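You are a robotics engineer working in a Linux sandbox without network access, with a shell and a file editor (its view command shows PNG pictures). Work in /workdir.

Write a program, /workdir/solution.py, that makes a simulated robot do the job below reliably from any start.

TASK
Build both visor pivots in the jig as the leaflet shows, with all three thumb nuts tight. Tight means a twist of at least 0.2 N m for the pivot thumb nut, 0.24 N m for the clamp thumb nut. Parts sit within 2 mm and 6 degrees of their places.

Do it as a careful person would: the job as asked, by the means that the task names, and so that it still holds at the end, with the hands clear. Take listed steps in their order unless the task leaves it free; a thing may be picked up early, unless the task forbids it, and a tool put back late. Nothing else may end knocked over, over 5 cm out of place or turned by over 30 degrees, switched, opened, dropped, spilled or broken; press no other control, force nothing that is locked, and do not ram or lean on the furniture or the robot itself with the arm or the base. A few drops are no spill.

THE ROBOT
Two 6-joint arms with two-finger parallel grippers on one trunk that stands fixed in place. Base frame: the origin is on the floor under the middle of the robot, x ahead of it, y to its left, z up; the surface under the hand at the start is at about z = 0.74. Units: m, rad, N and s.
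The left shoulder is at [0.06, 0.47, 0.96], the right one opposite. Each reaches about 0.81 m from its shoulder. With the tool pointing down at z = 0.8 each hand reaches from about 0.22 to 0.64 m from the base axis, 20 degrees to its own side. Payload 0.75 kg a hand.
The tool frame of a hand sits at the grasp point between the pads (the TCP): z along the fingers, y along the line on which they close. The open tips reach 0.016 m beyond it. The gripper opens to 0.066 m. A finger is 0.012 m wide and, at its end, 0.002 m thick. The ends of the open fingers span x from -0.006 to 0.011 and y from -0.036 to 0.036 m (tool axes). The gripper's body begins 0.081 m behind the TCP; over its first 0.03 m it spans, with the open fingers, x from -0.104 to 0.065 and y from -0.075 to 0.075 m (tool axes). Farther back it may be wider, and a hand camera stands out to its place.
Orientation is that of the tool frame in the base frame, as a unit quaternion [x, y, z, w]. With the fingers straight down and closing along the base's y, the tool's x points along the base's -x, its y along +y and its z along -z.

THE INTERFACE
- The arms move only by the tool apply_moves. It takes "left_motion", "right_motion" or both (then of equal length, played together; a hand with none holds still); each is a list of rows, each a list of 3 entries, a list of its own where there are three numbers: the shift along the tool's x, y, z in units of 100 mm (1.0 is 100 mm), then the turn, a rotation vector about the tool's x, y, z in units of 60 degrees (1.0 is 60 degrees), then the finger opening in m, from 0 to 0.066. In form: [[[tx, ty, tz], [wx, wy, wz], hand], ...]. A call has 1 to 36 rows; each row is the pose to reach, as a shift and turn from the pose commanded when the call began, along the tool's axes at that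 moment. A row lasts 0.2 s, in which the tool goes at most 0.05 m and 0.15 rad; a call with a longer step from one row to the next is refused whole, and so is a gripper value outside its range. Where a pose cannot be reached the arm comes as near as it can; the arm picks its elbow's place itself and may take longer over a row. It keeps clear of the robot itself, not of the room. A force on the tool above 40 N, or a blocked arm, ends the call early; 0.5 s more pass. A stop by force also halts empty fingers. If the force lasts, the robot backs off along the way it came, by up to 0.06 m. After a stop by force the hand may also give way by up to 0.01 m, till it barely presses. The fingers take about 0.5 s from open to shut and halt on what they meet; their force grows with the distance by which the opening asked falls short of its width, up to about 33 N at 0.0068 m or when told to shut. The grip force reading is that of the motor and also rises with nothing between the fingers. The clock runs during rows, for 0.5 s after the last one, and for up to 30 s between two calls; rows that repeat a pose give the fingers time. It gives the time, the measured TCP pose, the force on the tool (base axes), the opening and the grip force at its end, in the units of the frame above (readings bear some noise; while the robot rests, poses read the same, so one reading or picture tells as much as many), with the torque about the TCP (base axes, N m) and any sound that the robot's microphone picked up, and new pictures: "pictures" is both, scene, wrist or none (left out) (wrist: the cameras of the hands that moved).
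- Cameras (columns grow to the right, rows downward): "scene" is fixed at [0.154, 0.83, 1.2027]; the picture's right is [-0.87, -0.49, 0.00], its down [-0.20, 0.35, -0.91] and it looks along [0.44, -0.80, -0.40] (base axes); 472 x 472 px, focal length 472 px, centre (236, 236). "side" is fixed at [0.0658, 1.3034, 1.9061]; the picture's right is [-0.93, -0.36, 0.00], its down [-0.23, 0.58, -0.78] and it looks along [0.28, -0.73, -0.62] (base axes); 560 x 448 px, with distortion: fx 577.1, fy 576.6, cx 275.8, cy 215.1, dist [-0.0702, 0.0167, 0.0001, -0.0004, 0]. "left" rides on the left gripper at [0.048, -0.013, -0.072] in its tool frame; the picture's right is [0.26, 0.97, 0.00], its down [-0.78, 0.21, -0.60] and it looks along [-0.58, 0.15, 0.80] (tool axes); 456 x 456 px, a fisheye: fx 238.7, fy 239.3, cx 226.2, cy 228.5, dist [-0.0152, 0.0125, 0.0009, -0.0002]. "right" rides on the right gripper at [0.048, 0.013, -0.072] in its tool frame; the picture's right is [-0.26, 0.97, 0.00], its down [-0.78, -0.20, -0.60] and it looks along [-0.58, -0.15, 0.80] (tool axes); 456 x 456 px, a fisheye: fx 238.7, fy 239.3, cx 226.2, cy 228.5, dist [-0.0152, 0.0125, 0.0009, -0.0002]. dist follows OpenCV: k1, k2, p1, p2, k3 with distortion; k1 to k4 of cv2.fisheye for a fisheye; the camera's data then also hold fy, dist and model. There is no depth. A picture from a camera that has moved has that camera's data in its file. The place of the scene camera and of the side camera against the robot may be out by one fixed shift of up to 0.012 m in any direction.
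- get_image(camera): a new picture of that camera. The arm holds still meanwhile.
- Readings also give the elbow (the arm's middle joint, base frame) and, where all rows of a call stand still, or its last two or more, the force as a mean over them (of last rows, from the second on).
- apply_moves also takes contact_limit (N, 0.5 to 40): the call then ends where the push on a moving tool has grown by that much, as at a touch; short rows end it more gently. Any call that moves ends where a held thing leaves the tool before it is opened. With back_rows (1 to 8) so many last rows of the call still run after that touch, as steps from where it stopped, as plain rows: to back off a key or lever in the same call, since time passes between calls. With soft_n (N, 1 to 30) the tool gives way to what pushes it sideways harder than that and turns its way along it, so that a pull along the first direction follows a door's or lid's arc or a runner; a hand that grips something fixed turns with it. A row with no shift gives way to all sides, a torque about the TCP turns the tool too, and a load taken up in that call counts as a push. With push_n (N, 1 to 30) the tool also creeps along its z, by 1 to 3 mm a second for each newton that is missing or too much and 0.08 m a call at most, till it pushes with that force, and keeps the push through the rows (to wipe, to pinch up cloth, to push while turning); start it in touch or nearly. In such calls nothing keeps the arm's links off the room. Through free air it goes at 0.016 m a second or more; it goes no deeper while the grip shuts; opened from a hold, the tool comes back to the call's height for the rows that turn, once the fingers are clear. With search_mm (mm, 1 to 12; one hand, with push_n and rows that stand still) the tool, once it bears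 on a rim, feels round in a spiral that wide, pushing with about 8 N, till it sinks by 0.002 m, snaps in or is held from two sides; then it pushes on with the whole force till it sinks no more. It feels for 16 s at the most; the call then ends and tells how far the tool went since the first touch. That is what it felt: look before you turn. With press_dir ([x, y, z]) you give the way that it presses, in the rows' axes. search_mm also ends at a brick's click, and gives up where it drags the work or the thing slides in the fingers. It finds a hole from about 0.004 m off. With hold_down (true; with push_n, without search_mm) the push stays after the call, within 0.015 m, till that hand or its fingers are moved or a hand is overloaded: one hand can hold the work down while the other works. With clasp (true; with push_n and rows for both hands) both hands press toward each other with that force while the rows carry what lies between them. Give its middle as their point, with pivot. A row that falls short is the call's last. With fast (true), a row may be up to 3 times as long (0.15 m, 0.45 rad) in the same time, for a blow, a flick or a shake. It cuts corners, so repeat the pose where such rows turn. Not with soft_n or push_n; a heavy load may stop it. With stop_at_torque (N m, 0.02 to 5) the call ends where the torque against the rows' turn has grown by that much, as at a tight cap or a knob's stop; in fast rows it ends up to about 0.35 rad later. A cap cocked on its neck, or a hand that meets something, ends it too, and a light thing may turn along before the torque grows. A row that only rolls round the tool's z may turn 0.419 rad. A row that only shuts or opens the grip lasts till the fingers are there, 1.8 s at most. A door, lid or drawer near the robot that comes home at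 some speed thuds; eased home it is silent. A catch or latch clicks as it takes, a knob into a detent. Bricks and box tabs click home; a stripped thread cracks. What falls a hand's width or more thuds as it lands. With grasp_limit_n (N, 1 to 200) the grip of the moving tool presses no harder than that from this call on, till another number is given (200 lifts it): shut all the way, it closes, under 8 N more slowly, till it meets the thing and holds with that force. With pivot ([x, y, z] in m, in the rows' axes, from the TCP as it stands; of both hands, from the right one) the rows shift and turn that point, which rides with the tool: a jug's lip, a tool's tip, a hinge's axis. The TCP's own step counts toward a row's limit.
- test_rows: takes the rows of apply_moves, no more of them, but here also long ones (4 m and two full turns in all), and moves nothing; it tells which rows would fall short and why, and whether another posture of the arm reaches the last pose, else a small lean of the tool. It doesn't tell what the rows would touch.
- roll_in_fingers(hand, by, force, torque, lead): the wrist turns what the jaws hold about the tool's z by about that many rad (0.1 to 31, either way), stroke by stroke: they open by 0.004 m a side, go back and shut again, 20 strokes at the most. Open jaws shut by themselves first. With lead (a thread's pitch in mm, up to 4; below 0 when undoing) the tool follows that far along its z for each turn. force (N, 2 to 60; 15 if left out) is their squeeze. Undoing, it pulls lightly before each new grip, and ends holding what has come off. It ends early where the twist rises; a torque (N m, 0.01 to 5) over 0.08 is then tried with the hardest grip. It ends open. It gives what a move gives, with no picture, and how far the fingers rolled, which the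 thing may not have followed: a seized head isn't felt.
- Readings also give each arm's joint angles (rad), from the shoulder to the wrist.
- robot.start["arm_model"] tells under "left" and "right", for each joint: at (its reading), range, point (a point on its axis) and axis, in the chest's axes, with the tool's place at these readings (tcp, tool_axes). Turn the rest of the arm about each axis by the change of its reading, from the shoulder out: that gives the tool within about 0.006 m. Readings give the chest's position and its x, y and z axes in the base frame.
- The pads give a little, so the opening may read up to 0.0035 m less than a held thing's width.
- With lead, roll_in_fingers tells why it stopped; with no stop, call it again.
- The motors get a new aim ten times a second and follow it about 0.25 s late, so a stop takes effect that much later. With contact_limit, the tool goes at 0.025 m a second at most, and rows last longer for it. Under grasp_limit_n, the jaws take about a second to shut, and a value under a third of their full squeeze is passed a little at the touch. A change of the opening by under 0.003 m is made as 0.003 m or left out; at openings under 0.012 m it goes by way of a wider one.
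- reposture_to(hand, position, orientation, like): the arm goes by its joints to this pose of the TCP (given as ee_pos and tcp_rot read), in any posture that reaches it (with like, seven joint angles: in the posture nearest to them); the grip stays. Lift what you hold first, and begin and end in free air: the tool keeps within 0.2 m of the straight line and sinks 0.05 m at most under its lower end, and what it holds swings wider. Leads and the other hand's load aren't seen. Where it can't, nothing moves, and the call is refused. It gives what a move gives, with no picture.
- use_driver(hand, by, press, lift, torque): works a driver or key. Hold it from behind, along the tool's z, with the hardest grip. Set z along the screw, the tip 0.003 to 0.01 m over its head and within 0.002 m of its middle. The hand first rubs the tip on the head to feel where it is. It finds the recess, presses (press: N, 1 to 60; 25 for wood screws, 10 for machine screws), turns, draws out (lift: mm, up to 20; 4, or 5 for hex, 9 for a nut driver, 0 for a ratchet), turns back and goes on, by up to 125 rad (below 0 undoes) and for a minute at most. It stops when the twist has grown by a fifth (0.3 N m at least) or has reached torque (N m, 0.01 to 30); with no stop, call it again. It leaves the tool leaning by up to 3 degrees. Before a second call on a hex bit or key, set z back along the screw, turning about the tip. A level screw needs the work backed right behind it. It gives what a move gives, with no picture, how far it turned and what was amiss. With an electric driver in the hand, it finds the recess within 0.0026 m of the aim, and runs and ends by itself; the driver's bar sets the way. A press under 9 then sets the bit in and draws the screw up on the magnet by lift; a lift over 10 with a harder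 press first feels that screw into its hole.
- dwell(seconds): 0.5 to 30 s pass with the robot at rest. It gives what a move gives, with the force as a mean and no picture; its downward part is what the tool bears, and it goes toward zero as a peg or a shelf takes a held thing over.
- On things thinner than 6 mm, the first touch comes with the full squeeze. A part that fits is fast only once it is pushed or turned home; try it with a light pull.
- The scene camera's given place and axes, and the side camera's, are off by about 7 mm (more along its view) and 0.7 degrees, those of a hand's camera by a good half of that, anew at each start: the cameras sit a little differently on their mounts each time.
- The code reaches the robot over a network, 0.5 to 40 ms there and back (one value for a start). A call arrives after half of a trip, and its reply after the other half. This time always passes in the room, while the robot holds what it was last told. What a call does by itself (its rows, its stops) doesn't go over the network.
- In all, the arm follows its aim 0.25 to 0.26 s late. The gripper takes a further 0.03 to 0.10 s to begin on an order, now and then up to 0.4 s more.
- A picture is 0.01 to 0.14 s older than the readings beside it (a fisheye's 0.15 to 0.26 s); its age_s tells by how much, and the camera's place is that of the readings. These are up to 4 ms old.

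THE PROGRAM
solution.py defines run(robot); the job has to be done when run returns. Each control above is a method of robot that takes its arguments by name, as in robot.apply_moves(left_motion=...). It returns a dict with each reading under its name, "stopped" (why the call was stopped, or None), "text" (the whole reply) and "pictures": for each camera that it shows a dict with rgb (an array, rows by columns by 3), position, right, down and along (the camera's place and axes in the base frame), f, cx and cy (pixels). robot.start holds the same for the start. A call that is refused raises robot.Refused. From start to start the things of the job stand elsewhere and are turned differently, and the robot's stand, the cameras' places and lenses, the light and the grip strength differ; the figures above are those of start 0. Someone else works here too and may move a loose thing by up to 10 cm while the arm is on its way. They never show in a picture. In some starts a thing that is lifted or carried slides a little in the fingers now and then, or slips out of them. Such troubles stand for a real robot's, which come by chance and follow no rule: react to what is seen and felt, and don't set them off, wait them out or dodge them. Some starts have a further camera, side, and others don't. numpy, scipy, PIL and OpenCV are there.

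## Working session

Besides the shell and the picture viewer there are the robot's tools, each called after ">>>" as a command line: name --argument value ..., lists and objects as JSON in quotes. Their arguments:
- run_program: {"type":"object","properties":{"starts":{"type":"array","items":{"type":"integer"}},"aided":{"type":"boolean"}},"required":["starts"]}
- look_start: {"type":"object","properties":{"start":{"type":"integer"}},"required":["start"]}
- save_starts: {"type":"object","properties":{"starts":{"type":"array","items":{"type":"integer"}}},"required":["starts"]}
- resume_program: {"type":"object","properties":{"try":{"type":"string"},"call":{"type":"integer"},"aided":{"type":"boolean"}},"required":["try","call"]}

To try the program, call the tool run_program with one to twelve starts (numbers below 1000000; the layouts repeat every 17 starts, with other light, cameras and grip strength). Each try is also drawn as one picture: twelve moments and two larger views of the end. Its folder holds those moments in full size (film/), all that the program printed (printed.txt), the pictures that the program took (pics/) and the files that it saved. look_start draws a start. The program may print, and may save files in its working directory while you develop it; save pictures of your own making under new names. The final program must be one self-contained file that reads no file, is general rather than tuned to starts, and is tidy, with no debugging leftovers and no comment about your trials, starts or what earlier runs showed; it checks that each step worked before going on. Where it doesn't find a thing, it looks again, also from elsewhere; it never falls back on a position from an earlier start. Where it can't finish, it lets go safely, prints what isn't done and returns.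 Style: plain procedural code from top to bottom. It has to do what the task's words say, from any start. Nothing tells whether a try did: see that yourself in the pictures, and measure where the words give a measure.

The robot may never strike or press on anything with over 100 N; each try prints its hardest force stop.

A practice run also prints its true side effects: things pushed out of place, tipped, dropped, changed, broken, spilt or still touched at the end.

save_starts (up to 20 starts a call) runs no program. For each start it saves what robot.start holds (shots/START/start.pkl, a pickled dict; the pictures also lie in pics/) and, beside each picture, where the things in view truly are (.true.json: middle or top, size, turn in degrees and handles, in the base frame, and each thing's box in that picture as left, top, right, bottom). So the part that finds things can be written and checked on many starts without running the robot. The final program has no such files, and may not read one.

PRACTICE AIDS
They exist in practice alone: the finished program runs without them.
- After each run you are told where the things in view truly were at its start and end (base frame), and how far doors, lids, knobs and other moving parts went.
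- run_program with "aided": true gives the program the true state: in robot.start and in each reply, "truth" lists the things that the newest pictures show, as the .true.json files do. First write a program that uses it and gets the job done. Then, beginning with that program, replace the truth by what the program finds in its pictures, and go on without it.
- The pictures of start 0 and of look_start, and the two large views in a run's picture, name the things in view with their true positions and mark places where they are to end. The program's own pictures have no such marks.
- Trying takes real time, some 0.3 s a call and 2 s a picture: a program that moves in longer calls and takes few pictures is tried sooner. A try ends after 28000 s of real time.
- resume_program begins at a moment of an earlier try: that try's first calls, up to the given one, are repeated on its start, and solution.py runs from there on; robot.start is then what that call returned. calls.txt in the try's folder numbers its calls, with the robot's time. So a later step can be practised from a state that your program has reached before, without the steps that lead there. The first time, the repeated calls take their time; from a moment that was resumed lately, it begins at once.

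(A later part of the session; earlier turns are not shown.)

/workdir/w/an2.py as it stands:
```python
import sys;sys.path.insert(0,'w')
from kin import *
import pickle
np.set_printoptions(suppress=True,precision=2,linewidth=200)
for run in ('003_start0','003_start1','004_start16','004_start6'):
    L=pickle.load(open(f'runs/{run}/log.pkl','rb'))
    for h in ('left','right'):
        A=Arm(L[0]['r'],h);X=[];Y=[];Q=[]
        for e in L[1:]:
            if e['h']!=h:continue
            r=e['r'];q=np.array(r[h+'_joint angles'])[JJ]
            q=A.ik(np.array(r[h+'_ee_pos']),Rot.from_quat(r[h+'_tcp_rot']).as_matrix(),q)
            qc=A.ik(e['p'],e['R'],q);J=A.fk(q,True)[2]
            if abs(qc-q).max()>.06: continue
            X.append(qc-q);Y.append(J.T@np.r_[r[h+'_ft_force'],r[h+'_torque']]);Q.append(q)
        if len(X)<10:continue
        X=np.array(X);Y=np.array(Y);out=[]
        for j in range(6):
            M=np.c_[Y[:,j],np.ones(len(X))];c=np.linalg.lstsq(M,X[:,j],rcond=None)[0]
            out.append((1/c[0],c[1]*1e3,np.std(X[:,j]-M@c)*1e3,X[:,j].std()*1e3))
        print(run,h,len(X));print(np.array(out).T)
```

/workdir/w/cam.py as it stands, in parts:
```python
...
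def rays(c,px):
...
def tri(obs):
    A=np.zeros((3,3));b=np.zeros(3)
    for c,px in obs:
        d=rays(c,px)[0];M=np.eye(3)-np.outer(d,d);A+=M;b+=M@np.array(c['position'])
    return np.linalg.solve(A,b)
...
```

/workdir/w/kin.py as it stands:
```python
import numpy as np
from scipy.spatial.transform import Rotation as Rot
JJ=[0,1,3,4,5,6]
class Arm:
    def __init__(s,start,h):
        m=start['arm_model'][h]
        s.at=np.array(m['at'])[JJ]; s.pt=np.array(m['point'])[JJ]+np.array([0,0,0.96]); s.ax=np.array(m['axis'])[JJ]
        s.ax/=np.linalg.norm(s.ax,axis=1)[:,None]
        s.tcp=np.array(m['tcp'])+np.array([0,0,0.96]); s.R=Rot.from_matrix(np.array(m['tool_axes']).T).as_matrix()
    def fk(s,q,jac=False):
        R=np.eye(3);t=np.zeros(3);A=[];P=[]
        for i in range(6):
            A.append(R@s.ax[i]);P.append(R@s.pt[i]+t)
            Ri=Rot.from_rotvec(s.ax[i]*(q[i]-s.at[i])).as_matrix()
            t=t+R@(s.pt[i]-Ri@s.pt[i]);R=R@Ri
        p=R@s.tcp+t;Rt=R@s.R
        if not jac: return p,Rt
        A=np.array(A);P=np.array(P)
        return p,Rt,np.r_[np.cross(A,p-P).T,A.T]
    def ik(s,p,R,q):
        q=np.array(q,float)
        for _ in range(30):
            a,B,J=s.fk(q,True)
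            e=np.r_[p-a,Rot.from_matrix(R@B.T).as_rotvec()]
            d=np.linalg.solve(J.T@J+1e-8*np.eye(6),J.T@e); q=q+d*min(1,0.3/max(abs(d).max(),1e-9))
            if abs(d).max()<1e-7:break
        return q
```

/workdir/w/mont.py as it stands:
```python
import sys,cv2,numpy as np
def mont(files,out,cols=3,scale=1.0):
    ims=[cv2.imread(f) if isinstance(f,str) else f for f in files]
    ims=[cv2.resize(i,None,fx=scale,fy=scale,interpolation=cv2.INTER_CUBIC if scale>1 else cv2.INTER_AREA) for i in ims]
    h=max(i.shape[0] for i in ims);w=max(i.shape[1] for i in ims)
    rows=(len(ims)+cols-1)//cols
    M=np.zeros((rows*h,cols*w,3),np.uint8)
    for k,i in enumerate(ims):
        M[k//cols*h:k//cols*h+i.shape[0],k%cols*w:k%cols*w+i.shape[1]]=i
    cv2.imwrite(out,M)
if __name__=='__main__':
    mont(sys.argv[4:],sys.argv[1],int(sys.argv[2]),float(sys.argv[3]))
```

```bash
cd /workdir; export OMP_NUM_THREADS=1 OPENBLAS_NUM_THREADS=1; sed -i "s/for run in (.*/for run in ('004_start16','004_start6','006_start16'):/" w/an2.py; python w/an2.py; python - <<'E'
import pickle
L=pickle.load(open('runs/003_start0/log.pkl','rb'));print(type(L),len(L));print(L[0] if isinstance(L,list) else L.keys())
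E
tail -40 runs/003_start0/solution.py
```

```text
004_start16 left 37
[[-125.77 -106.94 -777.23  -57.   -179.07  -12.17]
 [   3.33  -16.08   -4.46   -7.33    0.34  -10.53]
 [   7.48   12.17   19.83   17.16   20.46   21.27]
 [   8.04   16.35   19.99   17.59   21.     21.45]]
004_start6 left 165
[[ -251.76  -103.55  -479.37 -1696.53  -613.8    -19.8 ]
 [   -0.93    -0.06     3.77    -0.03   -24.16    -0.43]
 [    2.63    19.79     9.37     8.38    19.39     9.63]
 [    3.1     24.14    10.22     8.38    19.48     9.82]]
006_start16 left 53
[[ -174.59  -729.76  -286.46   -54.69 -1627.4    -40.24]
 [    0.05   -27.8     -5.34    -9.98     0.99     5.57]
 [    4.13    13.41     6.24    12.72     5.7     12.27]
 [   11.84    13.88    14.79    15.96     5.86    12.37]]
<class 'list'> 293
{'tag': 'a', 'h': 'left', 'p': array([0.47, 0.15, 0.92]), 'R': array([[-1.,  0.,  0.],
       [ 0.,  1.,  0.],
       [ 0.,  0., -1.]]), 'r': {'stopped': None, 'text': "time: 2.1\nleft_ee_pos: [0.4678, 0.1498, 0.9233]\nleft_tcp_rot: [0.0, 1.0, -0.003, -0.003]\nleft_ft_force: [-8.6, 6.4, -0.9]\nleft_mean force: [-8.37, 6.96, -0.87]\nleft_torque: [0.19, 0.21, -0.02]\nleft_opening: 0.0661\nleft_grip_force: 0.1\nleft_joint angles: [0.661, 0.62, 0.0, 1.108, 0.009, 1.415, 0.661]\nleft_elbow: [0.2351, 0.3328, 1.1701]\nright_ee_pos: [0.3532, -0.2242, 0.9904]\nright_tcp_rot: [-0.002, 1.0, -0.004, -0.004]\nright_ft_force: [0.1, -0.4, -0.6]\nright_mean force: [-0.45, -0.84, -0.83]\nright_torque: [0.14, -0.1, 0.04]\nright_opening: 0.0661\nright_grip_force: 0.0\nright_joint angles: [0.7, 0.106, 0.0, 1.67, -0.002, 1.375, 0.696]\nright_elbow: [0.1302, -0.411, 1.252]\nleft joints allow a turn about the tool's z of: [3.665, -2.269]\nchest position: [0.0, 0.0, 0.9599]\nchest axes: [[1.0, 0.0, 0.0], [0.0, 1.0,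 0.0], [0.0, 0.0, 1.0]]", 'time': 2.1, 'left_ee_pos': [0.4678, 0.1498, 0.9233], 'left_tcp_rot': [0.0, 1.0, -0.003, -0.003], 'left_ft_force': [-8.6, 6.4, -0.9], 'left_mean force': [-8.37, 6.96, -0.87], 'left_torque': [0.19, 0.21, -0.02], 'left_opening': 0.0661, 'left_grip_force': 0.1, 'left_joint angles': [0.661, 0.62, 0.0, 1.108, 0.009, 1.415, 0.661], 'left_elbow': [0.2351, 0.3328, 1.1701], 'right_ee_pos': [0.3532, -0.2242, 0.9904], 'right_tcp_rot': [-0.002, 1.0, -0.004, -0.004], 'right_ft_force': [0.1, -0.4, -0.6], 'right_mean force': [-0.45, -0.84, -0.83], 'right_torque': [0.14, -0.1, 0.04], 'right_opening': 0.0661, 'right_grip_force': 0.0, 'right_joint angles': [0.7, 0.106, 0.0, 1.67, -0.002, 1.375, 0.696], 'right_elbow': [0.1302, -0.411, 1.252], "left joints allow a turn about the tool's z of": [3.665, -2.269], 'chest position': [0.0, 0.0, 0.9599], 'chest axes': [[1.0, 0.0, 0.0], [0.0, 1.0, 0.0], [0.0, 0.0, 1.0]], 'pictures': {}}}
    def __init__(s,start,h):
        m=start['arm_model'][h]
        s.at=np.array(m['at'])[JJ]; s.pt=np.array(m['point'])[JJ]+np.array([0,0,0.96]); s.ax=np.array(m['axis'])[JJ]
        s.ax/=np.linalg.norm(s.ax,axis=1)[:,None]
        s.tcp=np.array(m['tcp'])+np.array([0,0,0.96]); s.R=Rot.from_matrix(np.array(m['tool_axes']).T).as_matrix()
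    def fk(s,q,jac=False):
        R=np.eye(3);t=np.zeros(3);A=[];P=[]
        for i in range(6):
            A.append(R@s.ax[i]);P.append(R@s.pt[i]+t)
            Ri=Rot.from_rotvec(s.ax[i]*(q[i]-s.at[i])).as_matrix()
            t=t+R@(s.pt[i]-Ri@s.pt[i]);R=R@Ri
        p=R@s.tcp+t;Rt=R@s.R
        if not jac: return p,Rt
        A=np.array(A);P=np.array(P)
        return p,Rt,np.r_[np.cross(A,p-P).T,A.T]
    def ik(s,p,R,q):
        q=np.array(q,float)
        for _ in range(30):
            a,B,J=s.fk(q,True)
            e=np.r_[p-a,Rot.from_matrix(R@B.T).as_rotvec()]
            d=np.linalg.solve(J.T@J+1e-8*np.eye(6),J.T@e); q=q+d*min(1,0.3/max(abs(d).max(),1e-9))
            if abs(d).max()<1e-7:break
        return q
def run(robot):
    init(robot)
    for h,p0 in (('left',[0.47,0.15,0.92]),('right',[0.45,-0.15,0.92])):
        A=Arm(robot.start,h)
        go(h,p0,DOWN,hold=2,tag='a')
        q0=A.ik(np.array(p0),DOWN,A.at)
        for j in range(6):
            seq=list(np.arange(1,9)*0.005)+list(np.arange(7,-9,-1)*0.005)+list(np.arange(-7,1)*0.005)
            if h=='right': seq=seq[1::2]
            for d in seq:
                q=q0.copy();q[j]+=d
                go(h,*A.fk(q),tag='j%d'%j); LOG[-1]['q']=q
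        for k in range(3):
            S['last']=robot.dwell(seconds=2); print(meas(h)[0])
        go(h,[0.35,0.3*(1 if h=='left' else -1),0.95],DOWN)
    LOG.append(dict(start=robot.start,tag='start'))
    save()
```

```bash
cd /workdir; export OMP_NUM_THREADS=1 OPENBLAS_NUM_THREADS=1; cat > w/an2.py <<'E'
import sys;sys.path.insert(0,'w')
from kin import *
import pickle
np.set_printoptions(suppress=True,precision=2,linewidth=200)
for run in ('003_start0','003_start1'):
    L=pickle.load(open(f'runs/{run}/log.pkl','rb'))
    for h in ('left','right'):
        A=Arm(L[-1]['start'],h);X=[];Y=[];Q=[]
        for e in L[:-1]:
            if e['h']!=h:continue
            r=e['r'];q=np.array(r[h+'_joint angles'])[JJ]
            q=A.ik(np.array(r[h+'_ee_pos']),Rot.from_quat(r[h+'_tcp_rot']).as_matrix(),q)
            qc=A.ik(e['p'],e['R'],q);J=A.fk(q,True)[2]
            if abs(qc-q).max()>.06: continue
            X.append(qc-q);Y.append(J.T@np.r_[r[h+'_ft_force'],r[h+'_torque']]);Q.append(q)
        if len(X)<10:continue
        X=np.array(X);Y=np.array(Y);out=[]
        for j in range(6):
            M=np.c_[Y[:,j],np.ones(len(X))];c=np.linalg.lstsq(M,X[:,j],rcond=None)[0]
            out.append((1/c[0],c[1]*1e3,np.std(X[:,j]-M@c)*1e3,X[:,j].std()*1e3))
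        print(run,h,len(X));print(np.array(out).T)
        if run=='003_start0' and h=='left':
            for j in (1,2,4):
                print('J',j)
                for i in range(1+32*j,1+32*j+32): print(' %5.1f/%5.1f/%5.2f'%((Q[i][j]-Q[0][j])*1e3,X[i,j]*1e3,Y[i,j]),end='' if i%8 else '\n')
E
python w/an2.py
```

```text
003_start0 left 194
[[ -696.9   -339.41 -1636.74 -2107.5  -1100.28   -23.42]
 [    4.44    -1.16    -1.2     -8.86    -0.1      5.14]
 [    1.54     8.8      3.3      2.2      3.31     2.92]
 [    1.6      9.17     3.44     2.2      3.43     3.11]]
J 1
   6.2/  6.7/-1.72   8.2/  9.6/ 0.94  10.4/ 12.5/-1.59  18.8/  9.1/ 0.66  18.0/ 14.9/-1.40  26.3/ 11.6/ 1.04  26.5/ 16.4/-1.08  31.7/ 16.2/-0.18
  37.9/  5.0/-0.30  37.8/  0.1/ 1.34  37.9/ -5.0/ 0.14  37.3/ -9.4/-0.25  38.1/-15.2/ 1.72  37.6/-19.8/ 0.54  37.4/-24.5/ 1.62  37.2/-29.3/ 1.27
  37.2/-34.3/ 2.15  29.3/-31.4/-0.13  28.1/-35.2/ 1.79  24.3/-36.4/ 1.95  14.2/-31.3/ 0.14   9.5/-31.6/-0.06   5.5/-32.6/ 0.41   1.7/-33.8/ 0.28
   2.5/-29.6/-0.41   0.8/-22.9/-0.30   1.3/-18.4/-0.10   0.2/-12.3/-1.22   0.6/ -7.7/ 0.66   0.1/ -2.3/-0.12   0.1/  2.7/ 0.21   0.5/  7.4/-0.56
J 2
   0.7/  1.6/ 1.19   1.2/  6.0/-1.15   9.7/  2.6/ 0.05  17.3/ -0.1/-1.50  21.5/  0.7/-1.58  25.7/  1.6/-1.42  37.1/ -4.8/-1.96  41.3/ -4.1/-1.90
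  39.2/ -6.9/ 2.14  35.0/ -7.8/ 3.12  30.1/ -7.8/ 1.94  23.5/ -6.2/ 0.89  15.0/ -2.8/ 2.27  13.8/ -6.6/ 1.42  11.6/ -9.3/ 0.37   6.2/ -8.9/ 3.59
  -0.5/ -7.3/ 2.01 -14.7/  1.9/ 3.08 -13.1/ -4.7/ 1.93 -16.1/ -6.7/ 3.43 -18.2/ -9.5/ 1.66 -31.7/ -1.0/ 3.28 -31.2/ -6.5/ 0.99 -39.5/ -3.2/ 3.31
 -40.8/  3.1/ 0.56 -35.0/  2.2/-0.99 -28.4/  0.7/-1.88 -25.6/  2.8/-1.52 -27.6/  9.9/-0.42 -14.6/  1.8/-1.56  -7.0/ -0.7/ 0.78  -6.3/  3.5/ 0.19
J 4
  -7.0/  5.8/-0.73   9.4/ -5.6/ 1.74   9.4/ -0.6/-0.88   8.6/  5.2/-0.82  14.5/  4.3/-0.73  26.1/ -2.3/ 1.03  26.1/  2.7/-0.49  30.4/  3.4/ 0.37
  30.6/ -1.8/ 0.87  29.7/ -5.9/-0.05  27.3/ -8.5/ 0.49  15.8/ -2.0/-0.41  12.2/ -3.4/-0.78   6.9/ -3.1/ 1.16   7.6/ -8.8/ 1.18  -2.9/ -3.3/-0.62
 -10.4/ -0.9/-0.67 -10.5/ -5.7/ 0.30 -26.2/  5.0/-1.15 -30.3/  4.1/ 0.55 -28.9/ -2.3/ 1.70 -30.5/ -5.7/ 0.56 -33.2/ -8.0/ 2.01 -51.1/  4.9/-0.81
 -51.3/ 10.0/-0.22 -39.6/  3.4/ 0.60 -41.1/  9.9/-0.44 -41.1/ 14.9/-1.20 -32.5/ 11.3/ 0.48 -21.8/  5.6/ 1.64 -12.2/  1.0/ 1.46  -7.0/  0.8/ 1.70
003_start0 right 98
[[ -480.18  -273.91  -535.04  7306.06 -4846.11   -17.05]
 [    1.52    -2.12     3.49     0.58    -0.63     1.03]
 [    1.7      9.46     3.71     2.02     3.52     3.76]
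 [    1.79     9.84     4.56     2.02     3.52     3.98]]
003_start1 left 194
[[-1037.45  -448.19 -6804.32  -267.12  -490.37   -32.56]
 [    3.71     0.37    -2.87    -9.22     0.46     5.3 ]
 [    1.5      8.63     3.82     2.3      4.47     2.82]
 [    1.53     8.87     3.82     2.34     5.01     2.92]]
003_start1 right 98
[[ -737.57 -1526.56  -717.7   -118.27 -2093.6    -25.22]
 [    2.65    -1.65     1.03    -7.16    -1.54     1.92]
 [    1.74     9.77     3.84     2.54     3.64     3.08]
 [    1.78     9.79     4.45     2.77     3.67     3.22]]
```

```bash
cd /workdir; export OMP_NUM_THREADS=1; python - <<'E'
import pickle,cv2,numpy as np,sys
sys.path.insert(0,'w')
from mont import mont
L=pickle.load(open('runs/005_start16/log.pkl','rb'))
ims=[]
for e in L:
    if e['tag']=='fing' and e['r'].get('pictures'):
        p=e['r']['pictures'];print(e['r']['left_opening'],list(p))
        ims.append(((p['left']['rgb'][...,::-1]/255.)**.5*255).astype(np.uint8))
mont([cv2.resize(ims[-1],None,fx=2,fy=2,interpolation=cv2.INTER_CUBIC)[200:],cv2.resize(ims[3],None,fx=2,fy=2,interpolation=cv2.INTER_CUBIC)[200:]],'w/a.png',2,1)
E
```

```text
0.0 ['left']
0.008 ['left']
0.012 ['left']
0.02 ['left']
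0.026 ['left']
0.037 ['left']
0.055 ['left']
0.066 ['left']
```

View /workdir/w/a.png

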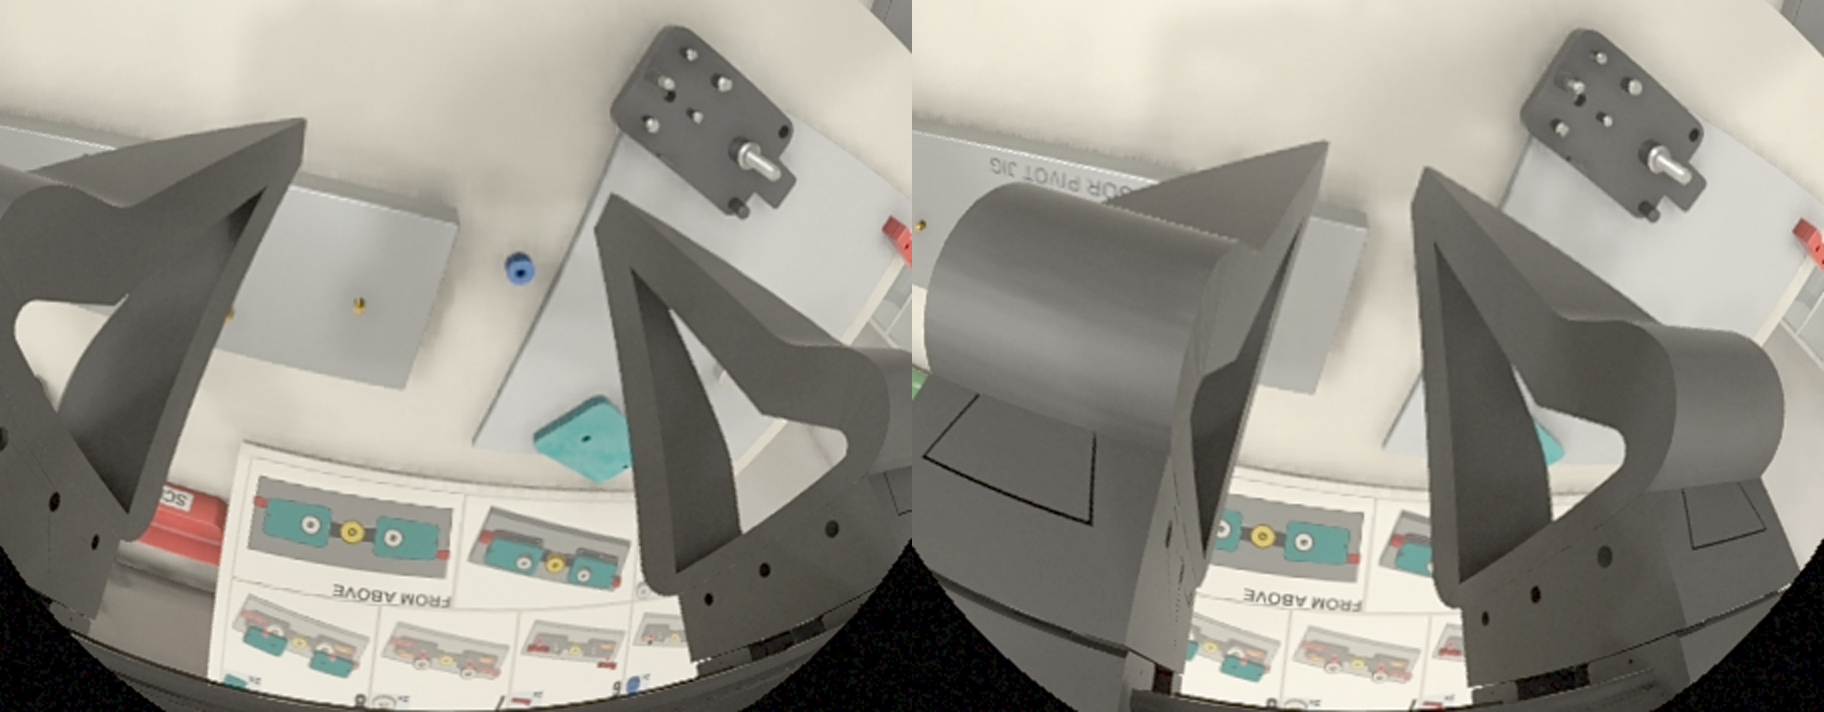

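```bash
cd /workdir; export OMP_NUM_THREADS=1; python - <<'E'
import pickle,cv2,numpy as np,sys
sys.path.insert(0,'w')
from cam import *
from scipy.spatial.transform import Rotation as Rot
np.set_printoptions(suppress=True,precision=1)
L=pickle.load(open('runs/005_start16/log.pkl','rb'))
E=[e for e in L if e['tag']=='fing' and e['r'].get('pictures')]
r=E[-1]['r'];p=r['pictures']['left'];R=Rot.from_quat(r['left_tcp_rot']).as_matrix()
c=dict(p,position=R.T@(p['position']-r['left_ee_pos'])*1e3,right=R.T@p['right'],down=R.T@p['down'],along=R.T@p['along']);print(c['position'])
def T(side,a,b):
    f=lambda u:((u[0]+.5)/2-.5,(u[1]+200.5)/2-.5)
    return tri([(dict(c,position=c['position']-[0,side*33,0]),f(a)),(dict(c,position=c['position']-[0,side*10,0]),f(b))])
for n,s,a,b in (('tipn',-1,(304,119),(416,141)),('tipf',-1,(303,160),(410,185)),('notch',-1,(122,208),(343,250)),('win',-1,(266,186),(391,215)),('winb',-1,(128,512),(293,555)),
  ('tipn',1,(612,194),(513,167)),('tipf',1,(595,231),(500,208)),('notch',1,(777,342),(645,315)),('base',1,(648,580),(525,580)),('win',1,(631,267),(523,242)),('winb',1,(677,572),(548,583)),('bump',1,(880,380),(755,360))):
    print(n,s,T(s,a,b))
E
```

```text
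[ 48.3 -12.  -73. ]
tipn -1 [11.   0.2 14.8]
tipf -1 [ 1.7  1.1 14.1]
notch -1 [ 21.9  -5.3 -39.2]
win -1 [ 4.  -1.5 -2.3]
winb -1 [-14.6  -6.2 -55.8]
tipn 1 [10.9  0.4 14.6]
tipf 1 [ 0.6  1.  15.2]
notch 1 [ 20.5   7.  -37.3]
base 1 [-21.4   7.8 -54.3]
win 1 [ 4.6  2.6 -2.6]
winb 1 [-14.3   8.3 -56.1]
bump 1 [ 29.5   8.  -52. ]
```

```bash
cd /workdir; export OMP_NUM_THREADS=1 OPENBLAS_NUM_THREADS=1; python w/cal1.py | head -6
```

```text
mount [ 48.5 -12.5 -72.7] [-543.4 -418.3 1262.5] fk [1.  0.7 0.6]
raw [ 2.2 -4.7 -4.4  1.6 -6.8 -3.9] [5.8 6.3 4.5 2.8 4.5 1.9]
0 off [-29.9  -0.6  -6.3  59.1  42.1 -19.5] cam [-2.5 -0.2 -0.1  2.9  0.5  1. ] g [0. 0. 0. 0. 0. 0.] bl [0. 0. 0. 0. 0. 0.] rms [0.6 0.7 3.2 1.7 3.6 0.3]
1 off [-29.9  -1.2  -7.   59.3  38.8 -19.8] cam [-2.7 -0.3 -0.5  4.   1.   1.4] g [ -0.    0.6  12.8 -42.9 -91.8   0.8] bl [0. 0. 0. 0. 0. 0.] rms [0.6 0.7 3.2 1.7 3.6 0.3]
2 off [-30.1   0.2  -8.5  59.2  38.  -20.5] cam [-2.7 -0.3 -0.5  3.7  1.5  1.7] g [   0.    -3.3   28.2 -213.6   13.6    0.8] bl [-0.   0.  -1.3  4.  -4.4  0.8] rms [0.6 0.6 3.2 1.7 3.6 0.2]
4 [ 0.6  0.3  2.1 -0.   0.7 -1.5] [-0.1  0.  -0.   1.   0.6 -0. ]
```

```bash
cd /workdir; export OMP_NUM_THREADS=1; python - <<'E'
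import pickle,cv2,numpy as np,sys
sys.path.insert(0,'w')
from cam import *
from scipy.spatial.transform import Rotation as Rot
np.set_printoptions(suppress=True,precision=1)
L=pickle.load(open('runs/005_start16/log.pkl','rb'))
E=[e for e in L if e['tag']=='fing' and e['r'].get('pictures')]
r=E[-1]['r'];p=r['pictures']['left'];R=Rot.from_quat(r['left_tcp_rot']).as_matrix()
c=dict(p,position=R.T@(p['position']-r['left_ee_pos'])*1e3,right=R.T@p['right'],down=R.T@p['down'],along=R.T@p['along'])
f=lambda u:((u[0]+.5)/2-.5,(u[1]+200.5)/2-.5)
n=np.array([1,0,.19]);d0=11+15*.19
for s,o,u in((-1,33,(304,119)),(-1,33,(200,135)),(-1,33,(55,165)),(1,33,(700,245)),(1,33,(845,345)),(-1,10,(300,170)),(-1,10,(195,200)),(1,10,(600,228)),(1,10,(735,320))):
    d=rays(c,f(u))[0];t=(d0-n@c['position'])/(n@d);P=c['position']+t*d;P[1]-=s*o;print(P)
E
python - <<'E'
import cv2
a=cv2.imread('/workdir/runs/006_start16/pics/000_scene.png') 
import glob
print(glob.glob('/workdir/runs/006_start16/film/*')[:20])
E
```

```text
[11.3  0.4 13.6]
[ 15.8 -10.7 -10.2]
[ 20.  -21.4 -32.2]
[14.9 12.5 -5.3]
[ 20.5  28.  -34.9]
[ 17.2 -14.9 -17.4]
[ 20.2 -22.7 -33.5]
[ 16.1  10.4 -12. ]
[ 20.4  23.3 -34.4]
['/workdir/runs/006_start16/film/06_34s.png', '/workdir/runs/006_start16/film/10_63s.png', '/workdir/runs/006_start16/film/05_29s.png', '/workdir/runs/006_start16/film/09_57s.png', '/workdir/runs/006_start16/film/01_5s.png', '/workdir/runs/006_start16/film/00_0s.png', '/workdir/runs/006_start16/film/07_39s.png', '/workdir/runs/006_start16/film/03_22s.png', '/workdir/runs/006_start16/film/11_65s.png', '/workdir/runs/006_start16/film/04_24s.png', '/workdir/runs/006_start16/film/08_45s.png', '/workdir/runs/006_start16/film/02_10s.png']
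```

View /workdir/runs/004_start16/film.png

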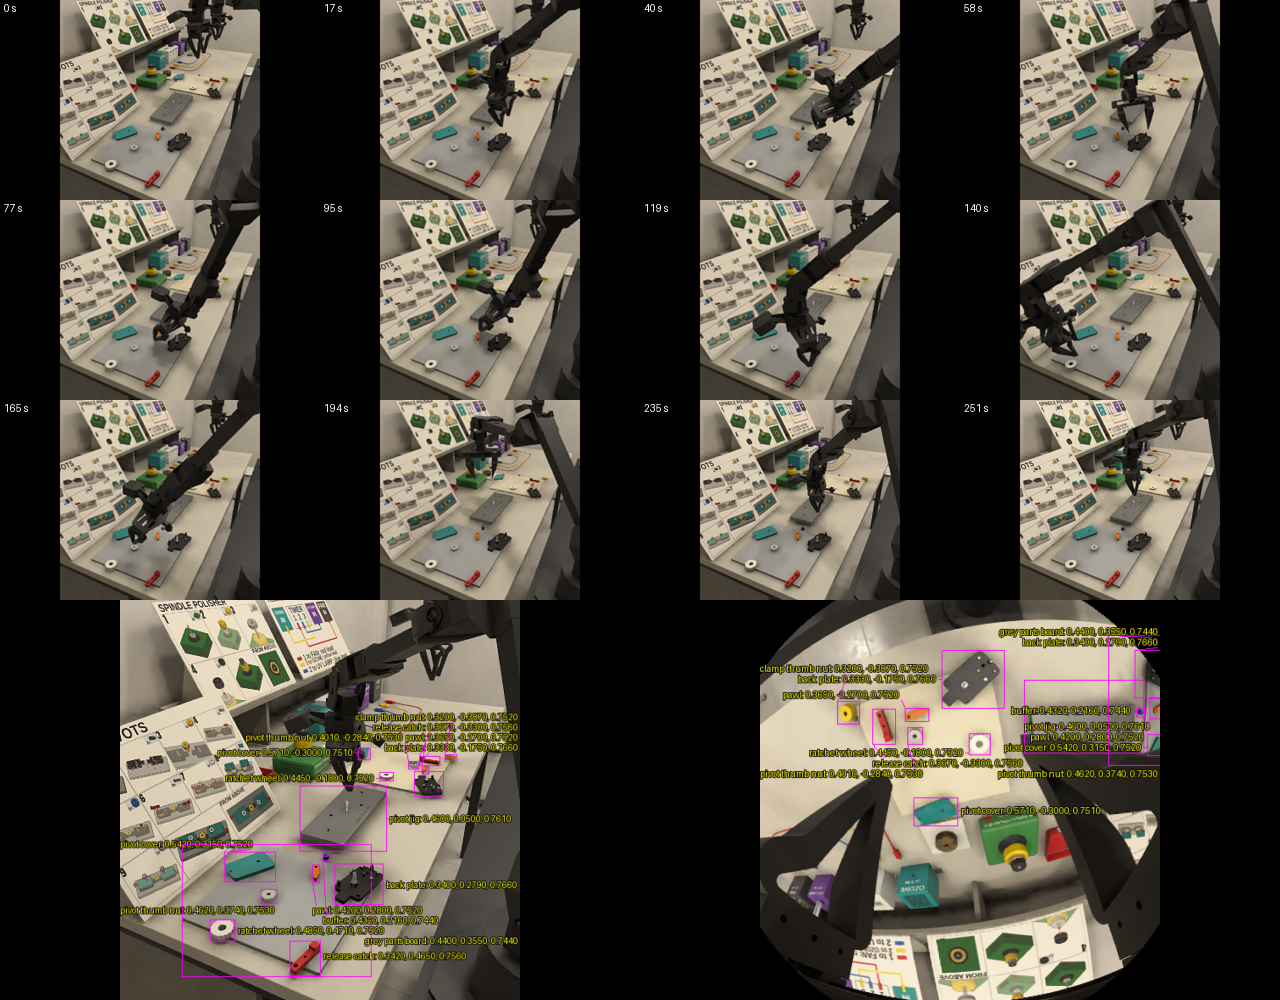

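```bash
cd /workdir; export OMP_NUM_THREADS=1 OPENBLAS_NUM_THREADS=1; python - <<'E'
import sys;sys.path.insert(0,'w')
from kin import *
import pickle
np.set_printoptions(suppress=True,precision=2,linewidth=200)
for run in ('004_start16','004_start6'):
    L=pickle.load(open(f'runs/{run}/log.pkl','rb'));A=Arm(L[0]['r'],'left');M=[];F=[];RR=[]
    for e in L[1:]:
        r=e['r']
        RR.append(np.r_[r['right_ee_pos'],r['right_tcp_rot'],np.array(r['right_joint angles'])[JJ],r['chest position']])
        q=np.array(r['left_joint angles'])[JJ];p,R=np.array(r['left_ee_pos']),Rot.from_quat(r['left_tcp_rot']).as_matrix()
        a,B=A.fk(q);F.append(np.r_[a-p,Rot.from_matrix(B@R.T).as_rotvec(),A.ik(p,R,q)-q])
        if r.get('pictures') and 'left' in r['pictures']:
            pic=r['pictures']['left'];Rc=Rot.from_matrix(np.array([pic['right'],pic['down'],pic['along']]).T).as_matrix()
            M.append(np.r_[R.T@(pic['position']-p),Rot.from_matrix(R.T@Rc).as_rotvec(),Rc.T@(pic['position']-p)])
    M=np.array(M)*1e3;F=np.array(F)*1e3
    print('mount',M.mean(0),M.std(0));print('fk',F.mean(0),F.std(0));print('rest',np.std(RR,0)*1e3)
E
```

```text
mount [  48.43  -12.46  -72.69 -543.05 -418.36 1262.24    0.38    3.2   -88.17] [0.31 0.26 0.17 1.26 1.37 0.79 0.21 0.24 0.21]
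fk [ 0.    0.07 -0.08  0.19 -0.03  0.14  0.08 -0.39  0.36  0.44 -0.08 -0.37] [0.29 0.29 0.31 1.03 1.27 1.19 0.84 2.54 4.86 2.8  2.75 3.04]
rest [0.05 0.07 0.07 0.43 0.   0.49 0.   0.5  0.21 0.1  0.86 0.21 0.83 0.   0.   0.  ]
mount [  48.2   -12.48  -72.62 -543.9  -418.83 1264.63    0.25    3.39  -87.98] [0.35 0.22 0.17 0.78 0.79 0.79 0.24 0.27 0.24]
fk [ 0.01 -0.01 -0.06  0.13  0.12  0.02 -0.05 -0.31  0.23  0.09 -0.25 -0.16] [0.29 0.28 0.33 0.99 1.01 1.2  0.84 0.87 1.33 1.67 1.35 2.03]
rest [0.09 0.03 0.14 0.   0.   0.64 0.5  0.83 0.5  1.04 0.36 1.1  0.21 0.01 0.   0.  ]
```

```bash
mkdir -p /workdir/src; cd /workdir
cat > src/a_head.py <<'E'
"""Builds two visor pivots in their jig. Lengths are in mm, angles in rad, poses are 4 x 4 matrices."""
import cv2
import numpy as np
from scipy.optimize import least_squares
from scipy.spatial.transform import Rotation

HANDS = ('left', 'right')
TABLE = 740.0
state = {}
arms = {}


# ---------------------------------------------------------------- poses

def shift(x=0.0, y=0.0, z=0.0):
    T = np.eye(4)
    T[:3, 3] = x, y, z
    return T


def turn(x=0.0, y=0.0, z=0.0):
    T = np.eye(4)
    T[:3, :3] = cv2.Rodrigues(np.array([x, y, z], float))[0]
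    return T


def step(d):
    """The pose made of the shift d[:3] and the rotation vector d[3:]."""
    return shift(*d[:3]) @ turn(*d[3:])


def unstep(T):
    return np.r_[T[:3, 3], Rotation.from_matrix(T[:3, :3]).as_rotvec()]


def inv(T):
    U = np.eye(4)
    U[:3, :3] = T[:3, :3].T
    U[:3, 3] = -T[:3, :3].T @ T[:3, 3]
    return U


def apply(T, points):
    return np.asarray(points, float) @ T[:3, :3].T + T[:3, 3]


def norm(v):
    return np.linalg.norm(v, axis=-1)


def unit(v):
    return v / np.maximum(norm(v), 1e-9)[..., None]


def wrap(angle):
    return (angle + np.pi) % (2 * np.pi) - np.pi


def yaw_of(T):
    return np.arctan2(T[1, 0] - T[0, 1], T[0, 0] + T[1, 1])


def tilt_of(T):
    return np.arccos(np.clip(T[2, 2], -1, 1))


def flat(x, y, z, yaw=0.0):
    return shift(x, y, z) @ turn(z=yaw)


DOWN = turn(y=np.pi)
E
cat > src/b_arm.py <<'E'


# ---------------------------------------------------------------- arms

JOINTS = [0, 1, 3, 4, 5, 6]
WRIST = 199.7          # from the wrist's centre to the TCP
REACH = 594.0          # from the shoulder to the wrist's centre
TIP = 15.5             # from the TCP to the fingertips
OPEN = 66.0
CLEAR = 865.0          # height of the TCP on the way from place to place
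LOWEST = np.array([-1.9, -1.2, 0.5, -1.3, 0.2, -2.98])
HIGHEST = np.array([1.9, 1.2, 2.9, 1.3, 2.15, 2.98])


def set_up_arm(hand, start):
    model = start['arm_model'][hand]
    chest = np.array(start['chest position'])
    home = shift(*1000 * (model['tcp'] + chest))
    home[:3, :3] = Rotation.from_matrix(np.array(model['tool_axes']).T).as_matrix()
    points = 1000 * (np.array(model['point']) + chest)[JOINTS]
    arms[hand] = dict(
        home=home, at=np.array(model['at'])[JOINTS], points=points, shoulder=points[1],
        axes=unit(np.array(model['axis'])[JOINTS]),
        mount=inv(read_pose(hand, start)) @ picture_pose(start['pictures'][hand]),
        errors=np.zeros(12),       # of the six joints' readings, and of the camera's mount
        lag=np.array([[-3.5, -10, -4, -4, -5, -5], [3.5, 33, 5, 4, 5, 5]]) / 1000,
        command=None, opening=OPEN, holds=None)


def forward(hand, q, jacobian=False):
    arm = arms[hand]
    T, axes, points = np.eye(4), [], []
    for axis, point, angle in zip(arm['axes'], arm['points'], q - arm['at']):
        axes.append(T[:3, :3] @ axis)
        points.append(apply(T, point))
        joint = turn(*axis * angle)
        joint[:3, 3] = point - joint[:3, :3] @ point
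        T = T @ joint
    T = T @ arm['home']
    if jacobian:
        return T, np.r_[np.cross(axes, T[:3, 3] - points).T, np.transpose(axes)]
    return T


def pose_gap(goal, T):
    return np.r_[goal[:3, 3] - T[:3, 3], cv2.Rodrigues(goal[:3, :3] @ T[:3, :3].T)[0].ravel()]


def inverse(hand, goal, q):
    scale = np.array([1, 1, 1, 300, 300, 300])
    for _ in range(25):
        T, J = forward(hand, q, True)
        J = J * scale[:, None]
        d = np.linalg.solve(J.T @ J + 5 * np.eye(6), J.T @ (pose_gap(goal, T) * scale))
        q = q + d / max(1, abs(d).max() / 0.4)
        if abs(d).max() < 1e-5:
            break
    return q


def stretch(hand, T):
    return norm(apply(T, [0, 0, -WRIST]) - arms[hand]['shoulder'])


def posture(hand, goal):
    """The true joint angles for a pose of the tool, or None if it is out of reach."""
    if stretch(hand, goal) > REACH:
        return None
    out = apply(goal, [0, 0, -WRIST]) - arms[hand]['shoulder']
    swing = -np.arctan2(out[1], out[0])
    q = inverse(hand, goal, np.array([swing, 0.5, 1.4, 0, 1.25, swing + yaw_of(goal @ DOWN)]))
    q[5] = wrap(q[5])
    read = q - arms[hand]['errors'][:6]
    if (read < LOWEST).any() or (read > HIGHEST).any() or norm(pose_gap(goal, forward(hand, q))) > 0.2:
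        return None
    return q


def read_pose(hand, reply):
    T = shift(*1000 * np.array(reply[hand + '_ee_pos']))
    T[:3, :3] = Rotation.from_quat(reply[hand + '_tcp_rot']).as_matrix()
    return T


def read_joints(hand):
    """The joint angles that agree best with both the angles and the pose as they read."""
    q = np.array(state['reply'][hand + '_joint angles'])[JOINTS]
    T, J = forward(hand, q, True)
    scale = np.array([1, 1, 1, 200, 200, 200]) / 200
    J = J * scale[:, None]
    gap = pose_gap(read_pose(hand, state['reply']), T) * scale
    return q + np.linalg.solve(J.T @ J + np.eye(6), J.T @ gap)


def tool(hand):
    """Where the tool truly is."""
    return forward(hand, read_joints(hand) + arms[hand]['errors'][:6])


def gap_of(hand):
    return 1000 * state['reply'][hand + '_opening']


def call(control, **arguments):
    state['reply'] = getattr(state['robot'], control)(**arguments)
    return state['reply']


def send(hand, rows, **options):
    """Plays rows, each a step from the pose now commanded, with the opening that the hand has been given."""
    motion = [[[float(v) for v in d[:3] / 100], [float(v) for v in d[3:] * 3 / np.pi],
               float(arms[hand]['opening']) / 1000] for d in rows]
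    reply = call('apply_moves', **{hand + '_motion': motion}, **options)
    if reply['stopped'] or 'short by' in reply['text'] or 'push_n' in options:
        arms[hand]['command'] = None
    return reply


def regain_command(hand):
    """After a call that ends where it finds it, tells the arm anew to be where it is."""
    q = read_joints(hand)
    q[1] -= 0.012
    q = np.clip(q, LOWEST - 0.05, HIGHEST + 0.05)
    T = forward(hand, q)
    call('reposture_to', hand=hand, position=(T[:3, 3] / 1000).tolist(),
         orientation=Rotation.from_matrix(T[:3, :3]).as_quat().tolist(), like=np.insert(q, 2, 0).tolist())
    arms[hand]['command'] = q


def follow(hand, path, rest=0, **options):
    """Leads the joints through the readings in path, each commanded ahead by what its friction holds back."""
    arm = arms[hand]
    if arm['command'] is None:
        regain_command(hand)
    last, command, way, commands = read_joints(hand), arm['command'], np.zeros(6), []
    for q in path:
        moves = abs(q - last) > 0.0012
        way = np.where(moves, np.sign(q - last), way)
        aim = np.where(moves, q - np.where(way > 0, *arm['lag']), command)
        d = unstep(inv(forward(hand, command)) @ forward(hand, aim))
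        count = int(max(norm(d[:3]) / 46, norm(d[3:]) / 0.142)) + 1
        commands += [command + (aim - command) * k / count for k in range(1, count + 1)]
        last, command = np.where(moves, q, last), aim
    commands += [command] * rest
    while commands:
        batch, commands = commands[:20], commands[20:]
        origin = inv(forward(hand, arm['command']))
        arm['command'] = batch[-1]
        send(hand, [unstep(origin @ forward(hand, q)) for q in batch], **({} if commands else options))
        if arm['command'] is None:
            return False
    seen = read_joints(hand) - command
    for side, sign in enumerate((1, -1)):
        change = np.clip(seen - arm['lag'][side], -0.012, 0.012) * [0.2, 0.6, 0.15, 0.15, 0.1, 0.2]
        arm['lag'][side] += change * (way == sign)
    return True


def move(hand, *goals, pace=42.0, rest=0, **options):
    """Takes the tool along straight lines through true poses."""
    offsets = arms[hand]['errors'][:6]
    q0, path = read_joints(hand) + offsets, []
    for goal in goals:
        q1 = posture(hand, goal)
        if q1 is None:
            raise Trouble('the %s hand cannot reach %s' % (hand, goal[:3, 3].round()))
        start = forward(hand, q0)
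        count = int(max(norm(goal[:3, 3] - start[:3, 3]) / pace, norm(unstep(inv(start) @ goal)[3:]) / 0.13)) + 1
        for k in np.arange(1, count + 1) / count:
            q = q0 + (q1 - q0) * k
            T = forward(hand, q)
            T[:3, 3] = start[:3, 3] + (goal[:3, 3] - start[:3, 3]) * k
            path.append((inverse(hand, T, q) if stretch(hand, T) < REACH + 3 else q) - offsets)
        q0 = q1
    return follow(hand, path, rest, **options)


def within_reach(hand, T, limit=REACH - 8):
    """T, leant outward about its TCP as far as the arm's length asks."""
    out = unit((T[:3, 3] - arms[hand]['shoulder']) * [1, 1, 0])
    for lean in np.arange(0, 1.0, 0.02):
        leant = shift(*T[:3, 3]) @ turn(out[1] * lean, -out[0] * lean) @ shift(*-T[:3, 3]) @ T
        if stretch(hand, leant) < limit:
            break
    return leant


def raised(hand, T, height):
    """The pose straight above T at this height, drawn in toward the shoulder if the arm is too short for it."""
    T = shift(z=max(0.0, height - T[2, 3])) @ T
    inward = unit((arms[hand]['shoulder'] - T[:3, 3]) * [1, 1, 0])
    while stretch(hand, T) > REACH - 1:
        T = shift(*inward) @ T
    return T


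def travel(hand, goal, **options):
    """Goes to a pose over the top of everything on the table."""
    here = tool(hand)
    way = [raised(hand, T, CLEAR) for T in (here, goal) if T[2, 3] < CLEAR - 12]
    if norm(here[:2, 3] - goal[:2, 3]) < 25 and min(here[2, 3], goal[2, 3]) > CLEAR - 45:
        way = []
    return move(hand, *[T for T in way if posture(hand, T) is not None], goal, **options)


def set_fingers(hand, opening, rest=1, **options):
    arms[hand]['opening'] = opening
    send(hand, [np.zeros(6)] * (1 + rest), **options)


def park(hand):
    side = np.sign(arms[hand]['shoulder'][1])
    goal = flat(330, 420 * side, 900) @ DOWN
    if norm(tool(hand)[:3, 3] - goal[:3, 3]) > 30:
        travel(hand, goal)


class Trouble(Exception):
    """A step cannot be done."""
E
cat > src/dev.py <<'E'


import pickle, time, traceback
LOG = []
DBG = open('dbg.txt', 'w')
np.set_printoptions(suppress=True, precision=1, linewidth=220)
def note(*a):
    print('[%d %.0fs]' % (state.get('calls', 0), state['reply']['time']), *a, file=DBG, flush=True)
_call = call
def call(control, **arguments):
    state['calls'] = state.get('calls', 0) + 1
    r = _call(control, **arguments)
    extra = [l for l in r['text'].split('\n') if not l.startswith(('left_', 'right_', 'time', 'chest', 'left joints', 'right joints'))]
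    if extra or r['stopped']: note('  >', control, r['stopped'], extra)
    for t in r.get('truth') or []: state.setdefault('truth', {})[t['name'], round(t['centre'][1], 2)] = t
    return r
def keep(tag, view, **more):
    v = {k: view[k] for k in ('hand', 'q', 'gap', 'lens')}
    v['png'] = cv2.imencode('.png', view['rgb'])[1]
    LOG.append(dict(tag=tag, view=v, call=state['calls'], truth=state['reply'].get('truth'), **more))
_run = run
def run(robot):
    try:
        _run(robot)
    except Exception:
        traceback.print_exc(file=DBG); traceback.print_exc(limit=-2)
    s = dict(robot.start); s['pictures'] = {k: v for k, v in s['pictures'].items() if k in HANDS}
    pickle.dump(dict(start=s, log=LOG, arms=arms, state={k: v for k, v in state.items() if k not in ('robot', 'reply', 'views')}), open('log.pkl', 'wb'))
    DBG.flush()
E
cat > build.py <<'E'
"""python build.py final|dev [files...]"""
import sys,re,glob
mode=sys.argv[1]
files=sys.argv[2:] or sorted(glob.glob('src/[a-z]_*.py'))
text=''.join(open(f).read() for f in files)
if mode=='final': text=''.join(l for l in text.splitlines(True) if not l.rstrip().endswith('#D'))
else: text+=open('src/dev.py').read()
open('solution.py','w').write(text);compile(text,'solution.py','exec');print(len(text.splitlines()),'lines')
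E
python - <<'E'
import pickle
L=pickle.load(open('/workdir/runs/004_start16/log.pkl','rb'))
s=set()
for e in L:
    for l in e['r']['text'].split('\n'):
        if not l.startswith(('left_','right_','time','chest','left joints')): s.add(l[:260])
print(list(s)[:6])
E
```

```text
["left hand out of reach, approached as far as the arm can: row 5 (row 5: the arm can't take that pose from this posture; short by 0.005 m and 0.105 rad)", 'left hand out of reach, approached as far as the arm can: row 6 (row 6: the arm is stretched; short by 0.003 m and 0.087 rad)', 'left hand out of reach, approached as far as the arm can: row 5 (row 5: the arm is stretched; short by 0.002 m and 0.052 rad)', "left hand out of reach, approached as far as the arm can: row 1 (row 1: the arm can't take that pose from this posture; short by 0.02 m and 0.0 rad)"]
```

```bash
cd /workdir; cat > src/c_cam.py <<'E'


# ---------------------------------------------------------------- cameras

def picture_pose(picture):
    T = shift(*1000 * np.array(picture['position']))
    T[:3, :3] = Rotation.from_matrix(np.transpose([picture['right'], picture['down'], picture['along']])).as_matrix()
    return T


def take_view(hand):
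    """The picture of this hand in the last reply, with all that is needed to place it."""
    picture = state['reply']['pictures'][hand]
    lens = picture['f'], picture.get('fy', picture['f']), picture['cx'], picture['cy'], np.array(picture['dist'])
    return dict(hand=hand, rgb=np.array(picture['rgb']), lens=lens, q=read_joints(hand), gap=gap_of(hand))


def look_from(hand, goal):
    if not travel(hand, goal, rest=1, pictures='wrist'):
        set_fingers(hand, arms[hand]['opening'], pictures='wrist')
    return take_view(hand)
E
cat > w/x_data.py <<'E'


def truth_list():
    return list(state['truth'].values())


def run(robot):
    state.update(robot=robot, reply=robot.start, truth={})
    for t in robot.start['truth']: state['truth'][t['name'], round(t['centre'][1], 2)] = t
    for hand in HANDS:
        set_up_arm(hand, robot.start)
    rng = np.random.default_rng(int(abs(robot.start['left_ee_pos'][0]) * 1e4))
    park('right')
    for hand, side in (('left', 1), ('right', -1)):
        ys = (530, 320, 110) if side > 0 else (-430, -230, -30)
        for k, y in enumerate(ys):
            for x in ((330, 500) if k % 2 == 0 else (500, 330)):
                keep('survey', look_from(hand, within_reach(hand, shift(x, y, 900) @ DOWN)))
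        jig = [t for t in truth_list() if t['name'] == 'pivot jig'][0]
        c = np.array(jig['centre']) * 1000
        c[2] = 756
        out = unit((c - arms[hand]['shoulder']) * [1, 1, 0]); az = np.arctan2(out[1], out[0])
        for spin, lean, roll, dist in ((0, .0, 0, 130), (-1.2, .5, .3, 100), (-2.4, .3, -.3, 140), (0, .7, 0, 80), (1.2, .5, -.35, 100), (2.4, .3, .3, 140)):
            for extra in np.arange(0, 1, .05):
                T = shift(*c) @ turn(z=az) @ turn(y=-lean - extra) @ turn(x=roll) @ turn(z=spin) @ DOWN @ shift(-10, 0, -dist)
                if posture(hand, T) is not None and stretch(hand, T) < REACH - 8: break
            else:
                note('no view', spin); continue
            keep('jig', look_from(hand, T), goal=T)
            note('jig view', pose_gap(T, tool(hand)) * [1, 1, 1, 1e3, 1e3, 1e3])
        done = []
        for t in sorted(truth_list(), key=lambda t: t['centre'][0]):
            c = np.array(t['centre']) * 1000
            if t['name'] == 'pivot jig' or 'board' in t['name'] or (c[1] - 1000 * jig['centre'][1]) * side < 0 or any(norm(c - d) < 10 for d in done): continue
            done.append(c)
            for k in range(20):
                spin = rng.uniform(-np.pi, np.pi) if c[0] < 480 else np.pi + rng.uniform(-1.2, 1.2)
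                T = within_reach(hand, flat(c[0], c[1], 748, spin) @ DOWN)
                if c[0] > 540: T = shift(*T[:3, 3]) @ turn(y=-.25) @ shift(*-T[:3, 3]) @ T
                T = T @ shift(0, 0, -75)
                if posture(hand, T) is not None: break
            else:
                note('no view', t['name']); continue
            keep(t['name'], look_from(hand, T), goal=T, thing=t)
            note(t['name'], pose_gap(T, tool(hand)) * [1, 1, 1, 1e3, 1e3, 1e3])
        park(hand)
        note(arms[hand]['lag'] * 1000)
E
python build.py dev src/a_head.py src/b_arm.py src/c_cam.py w/x_data.py
```

```text
387 lines
```

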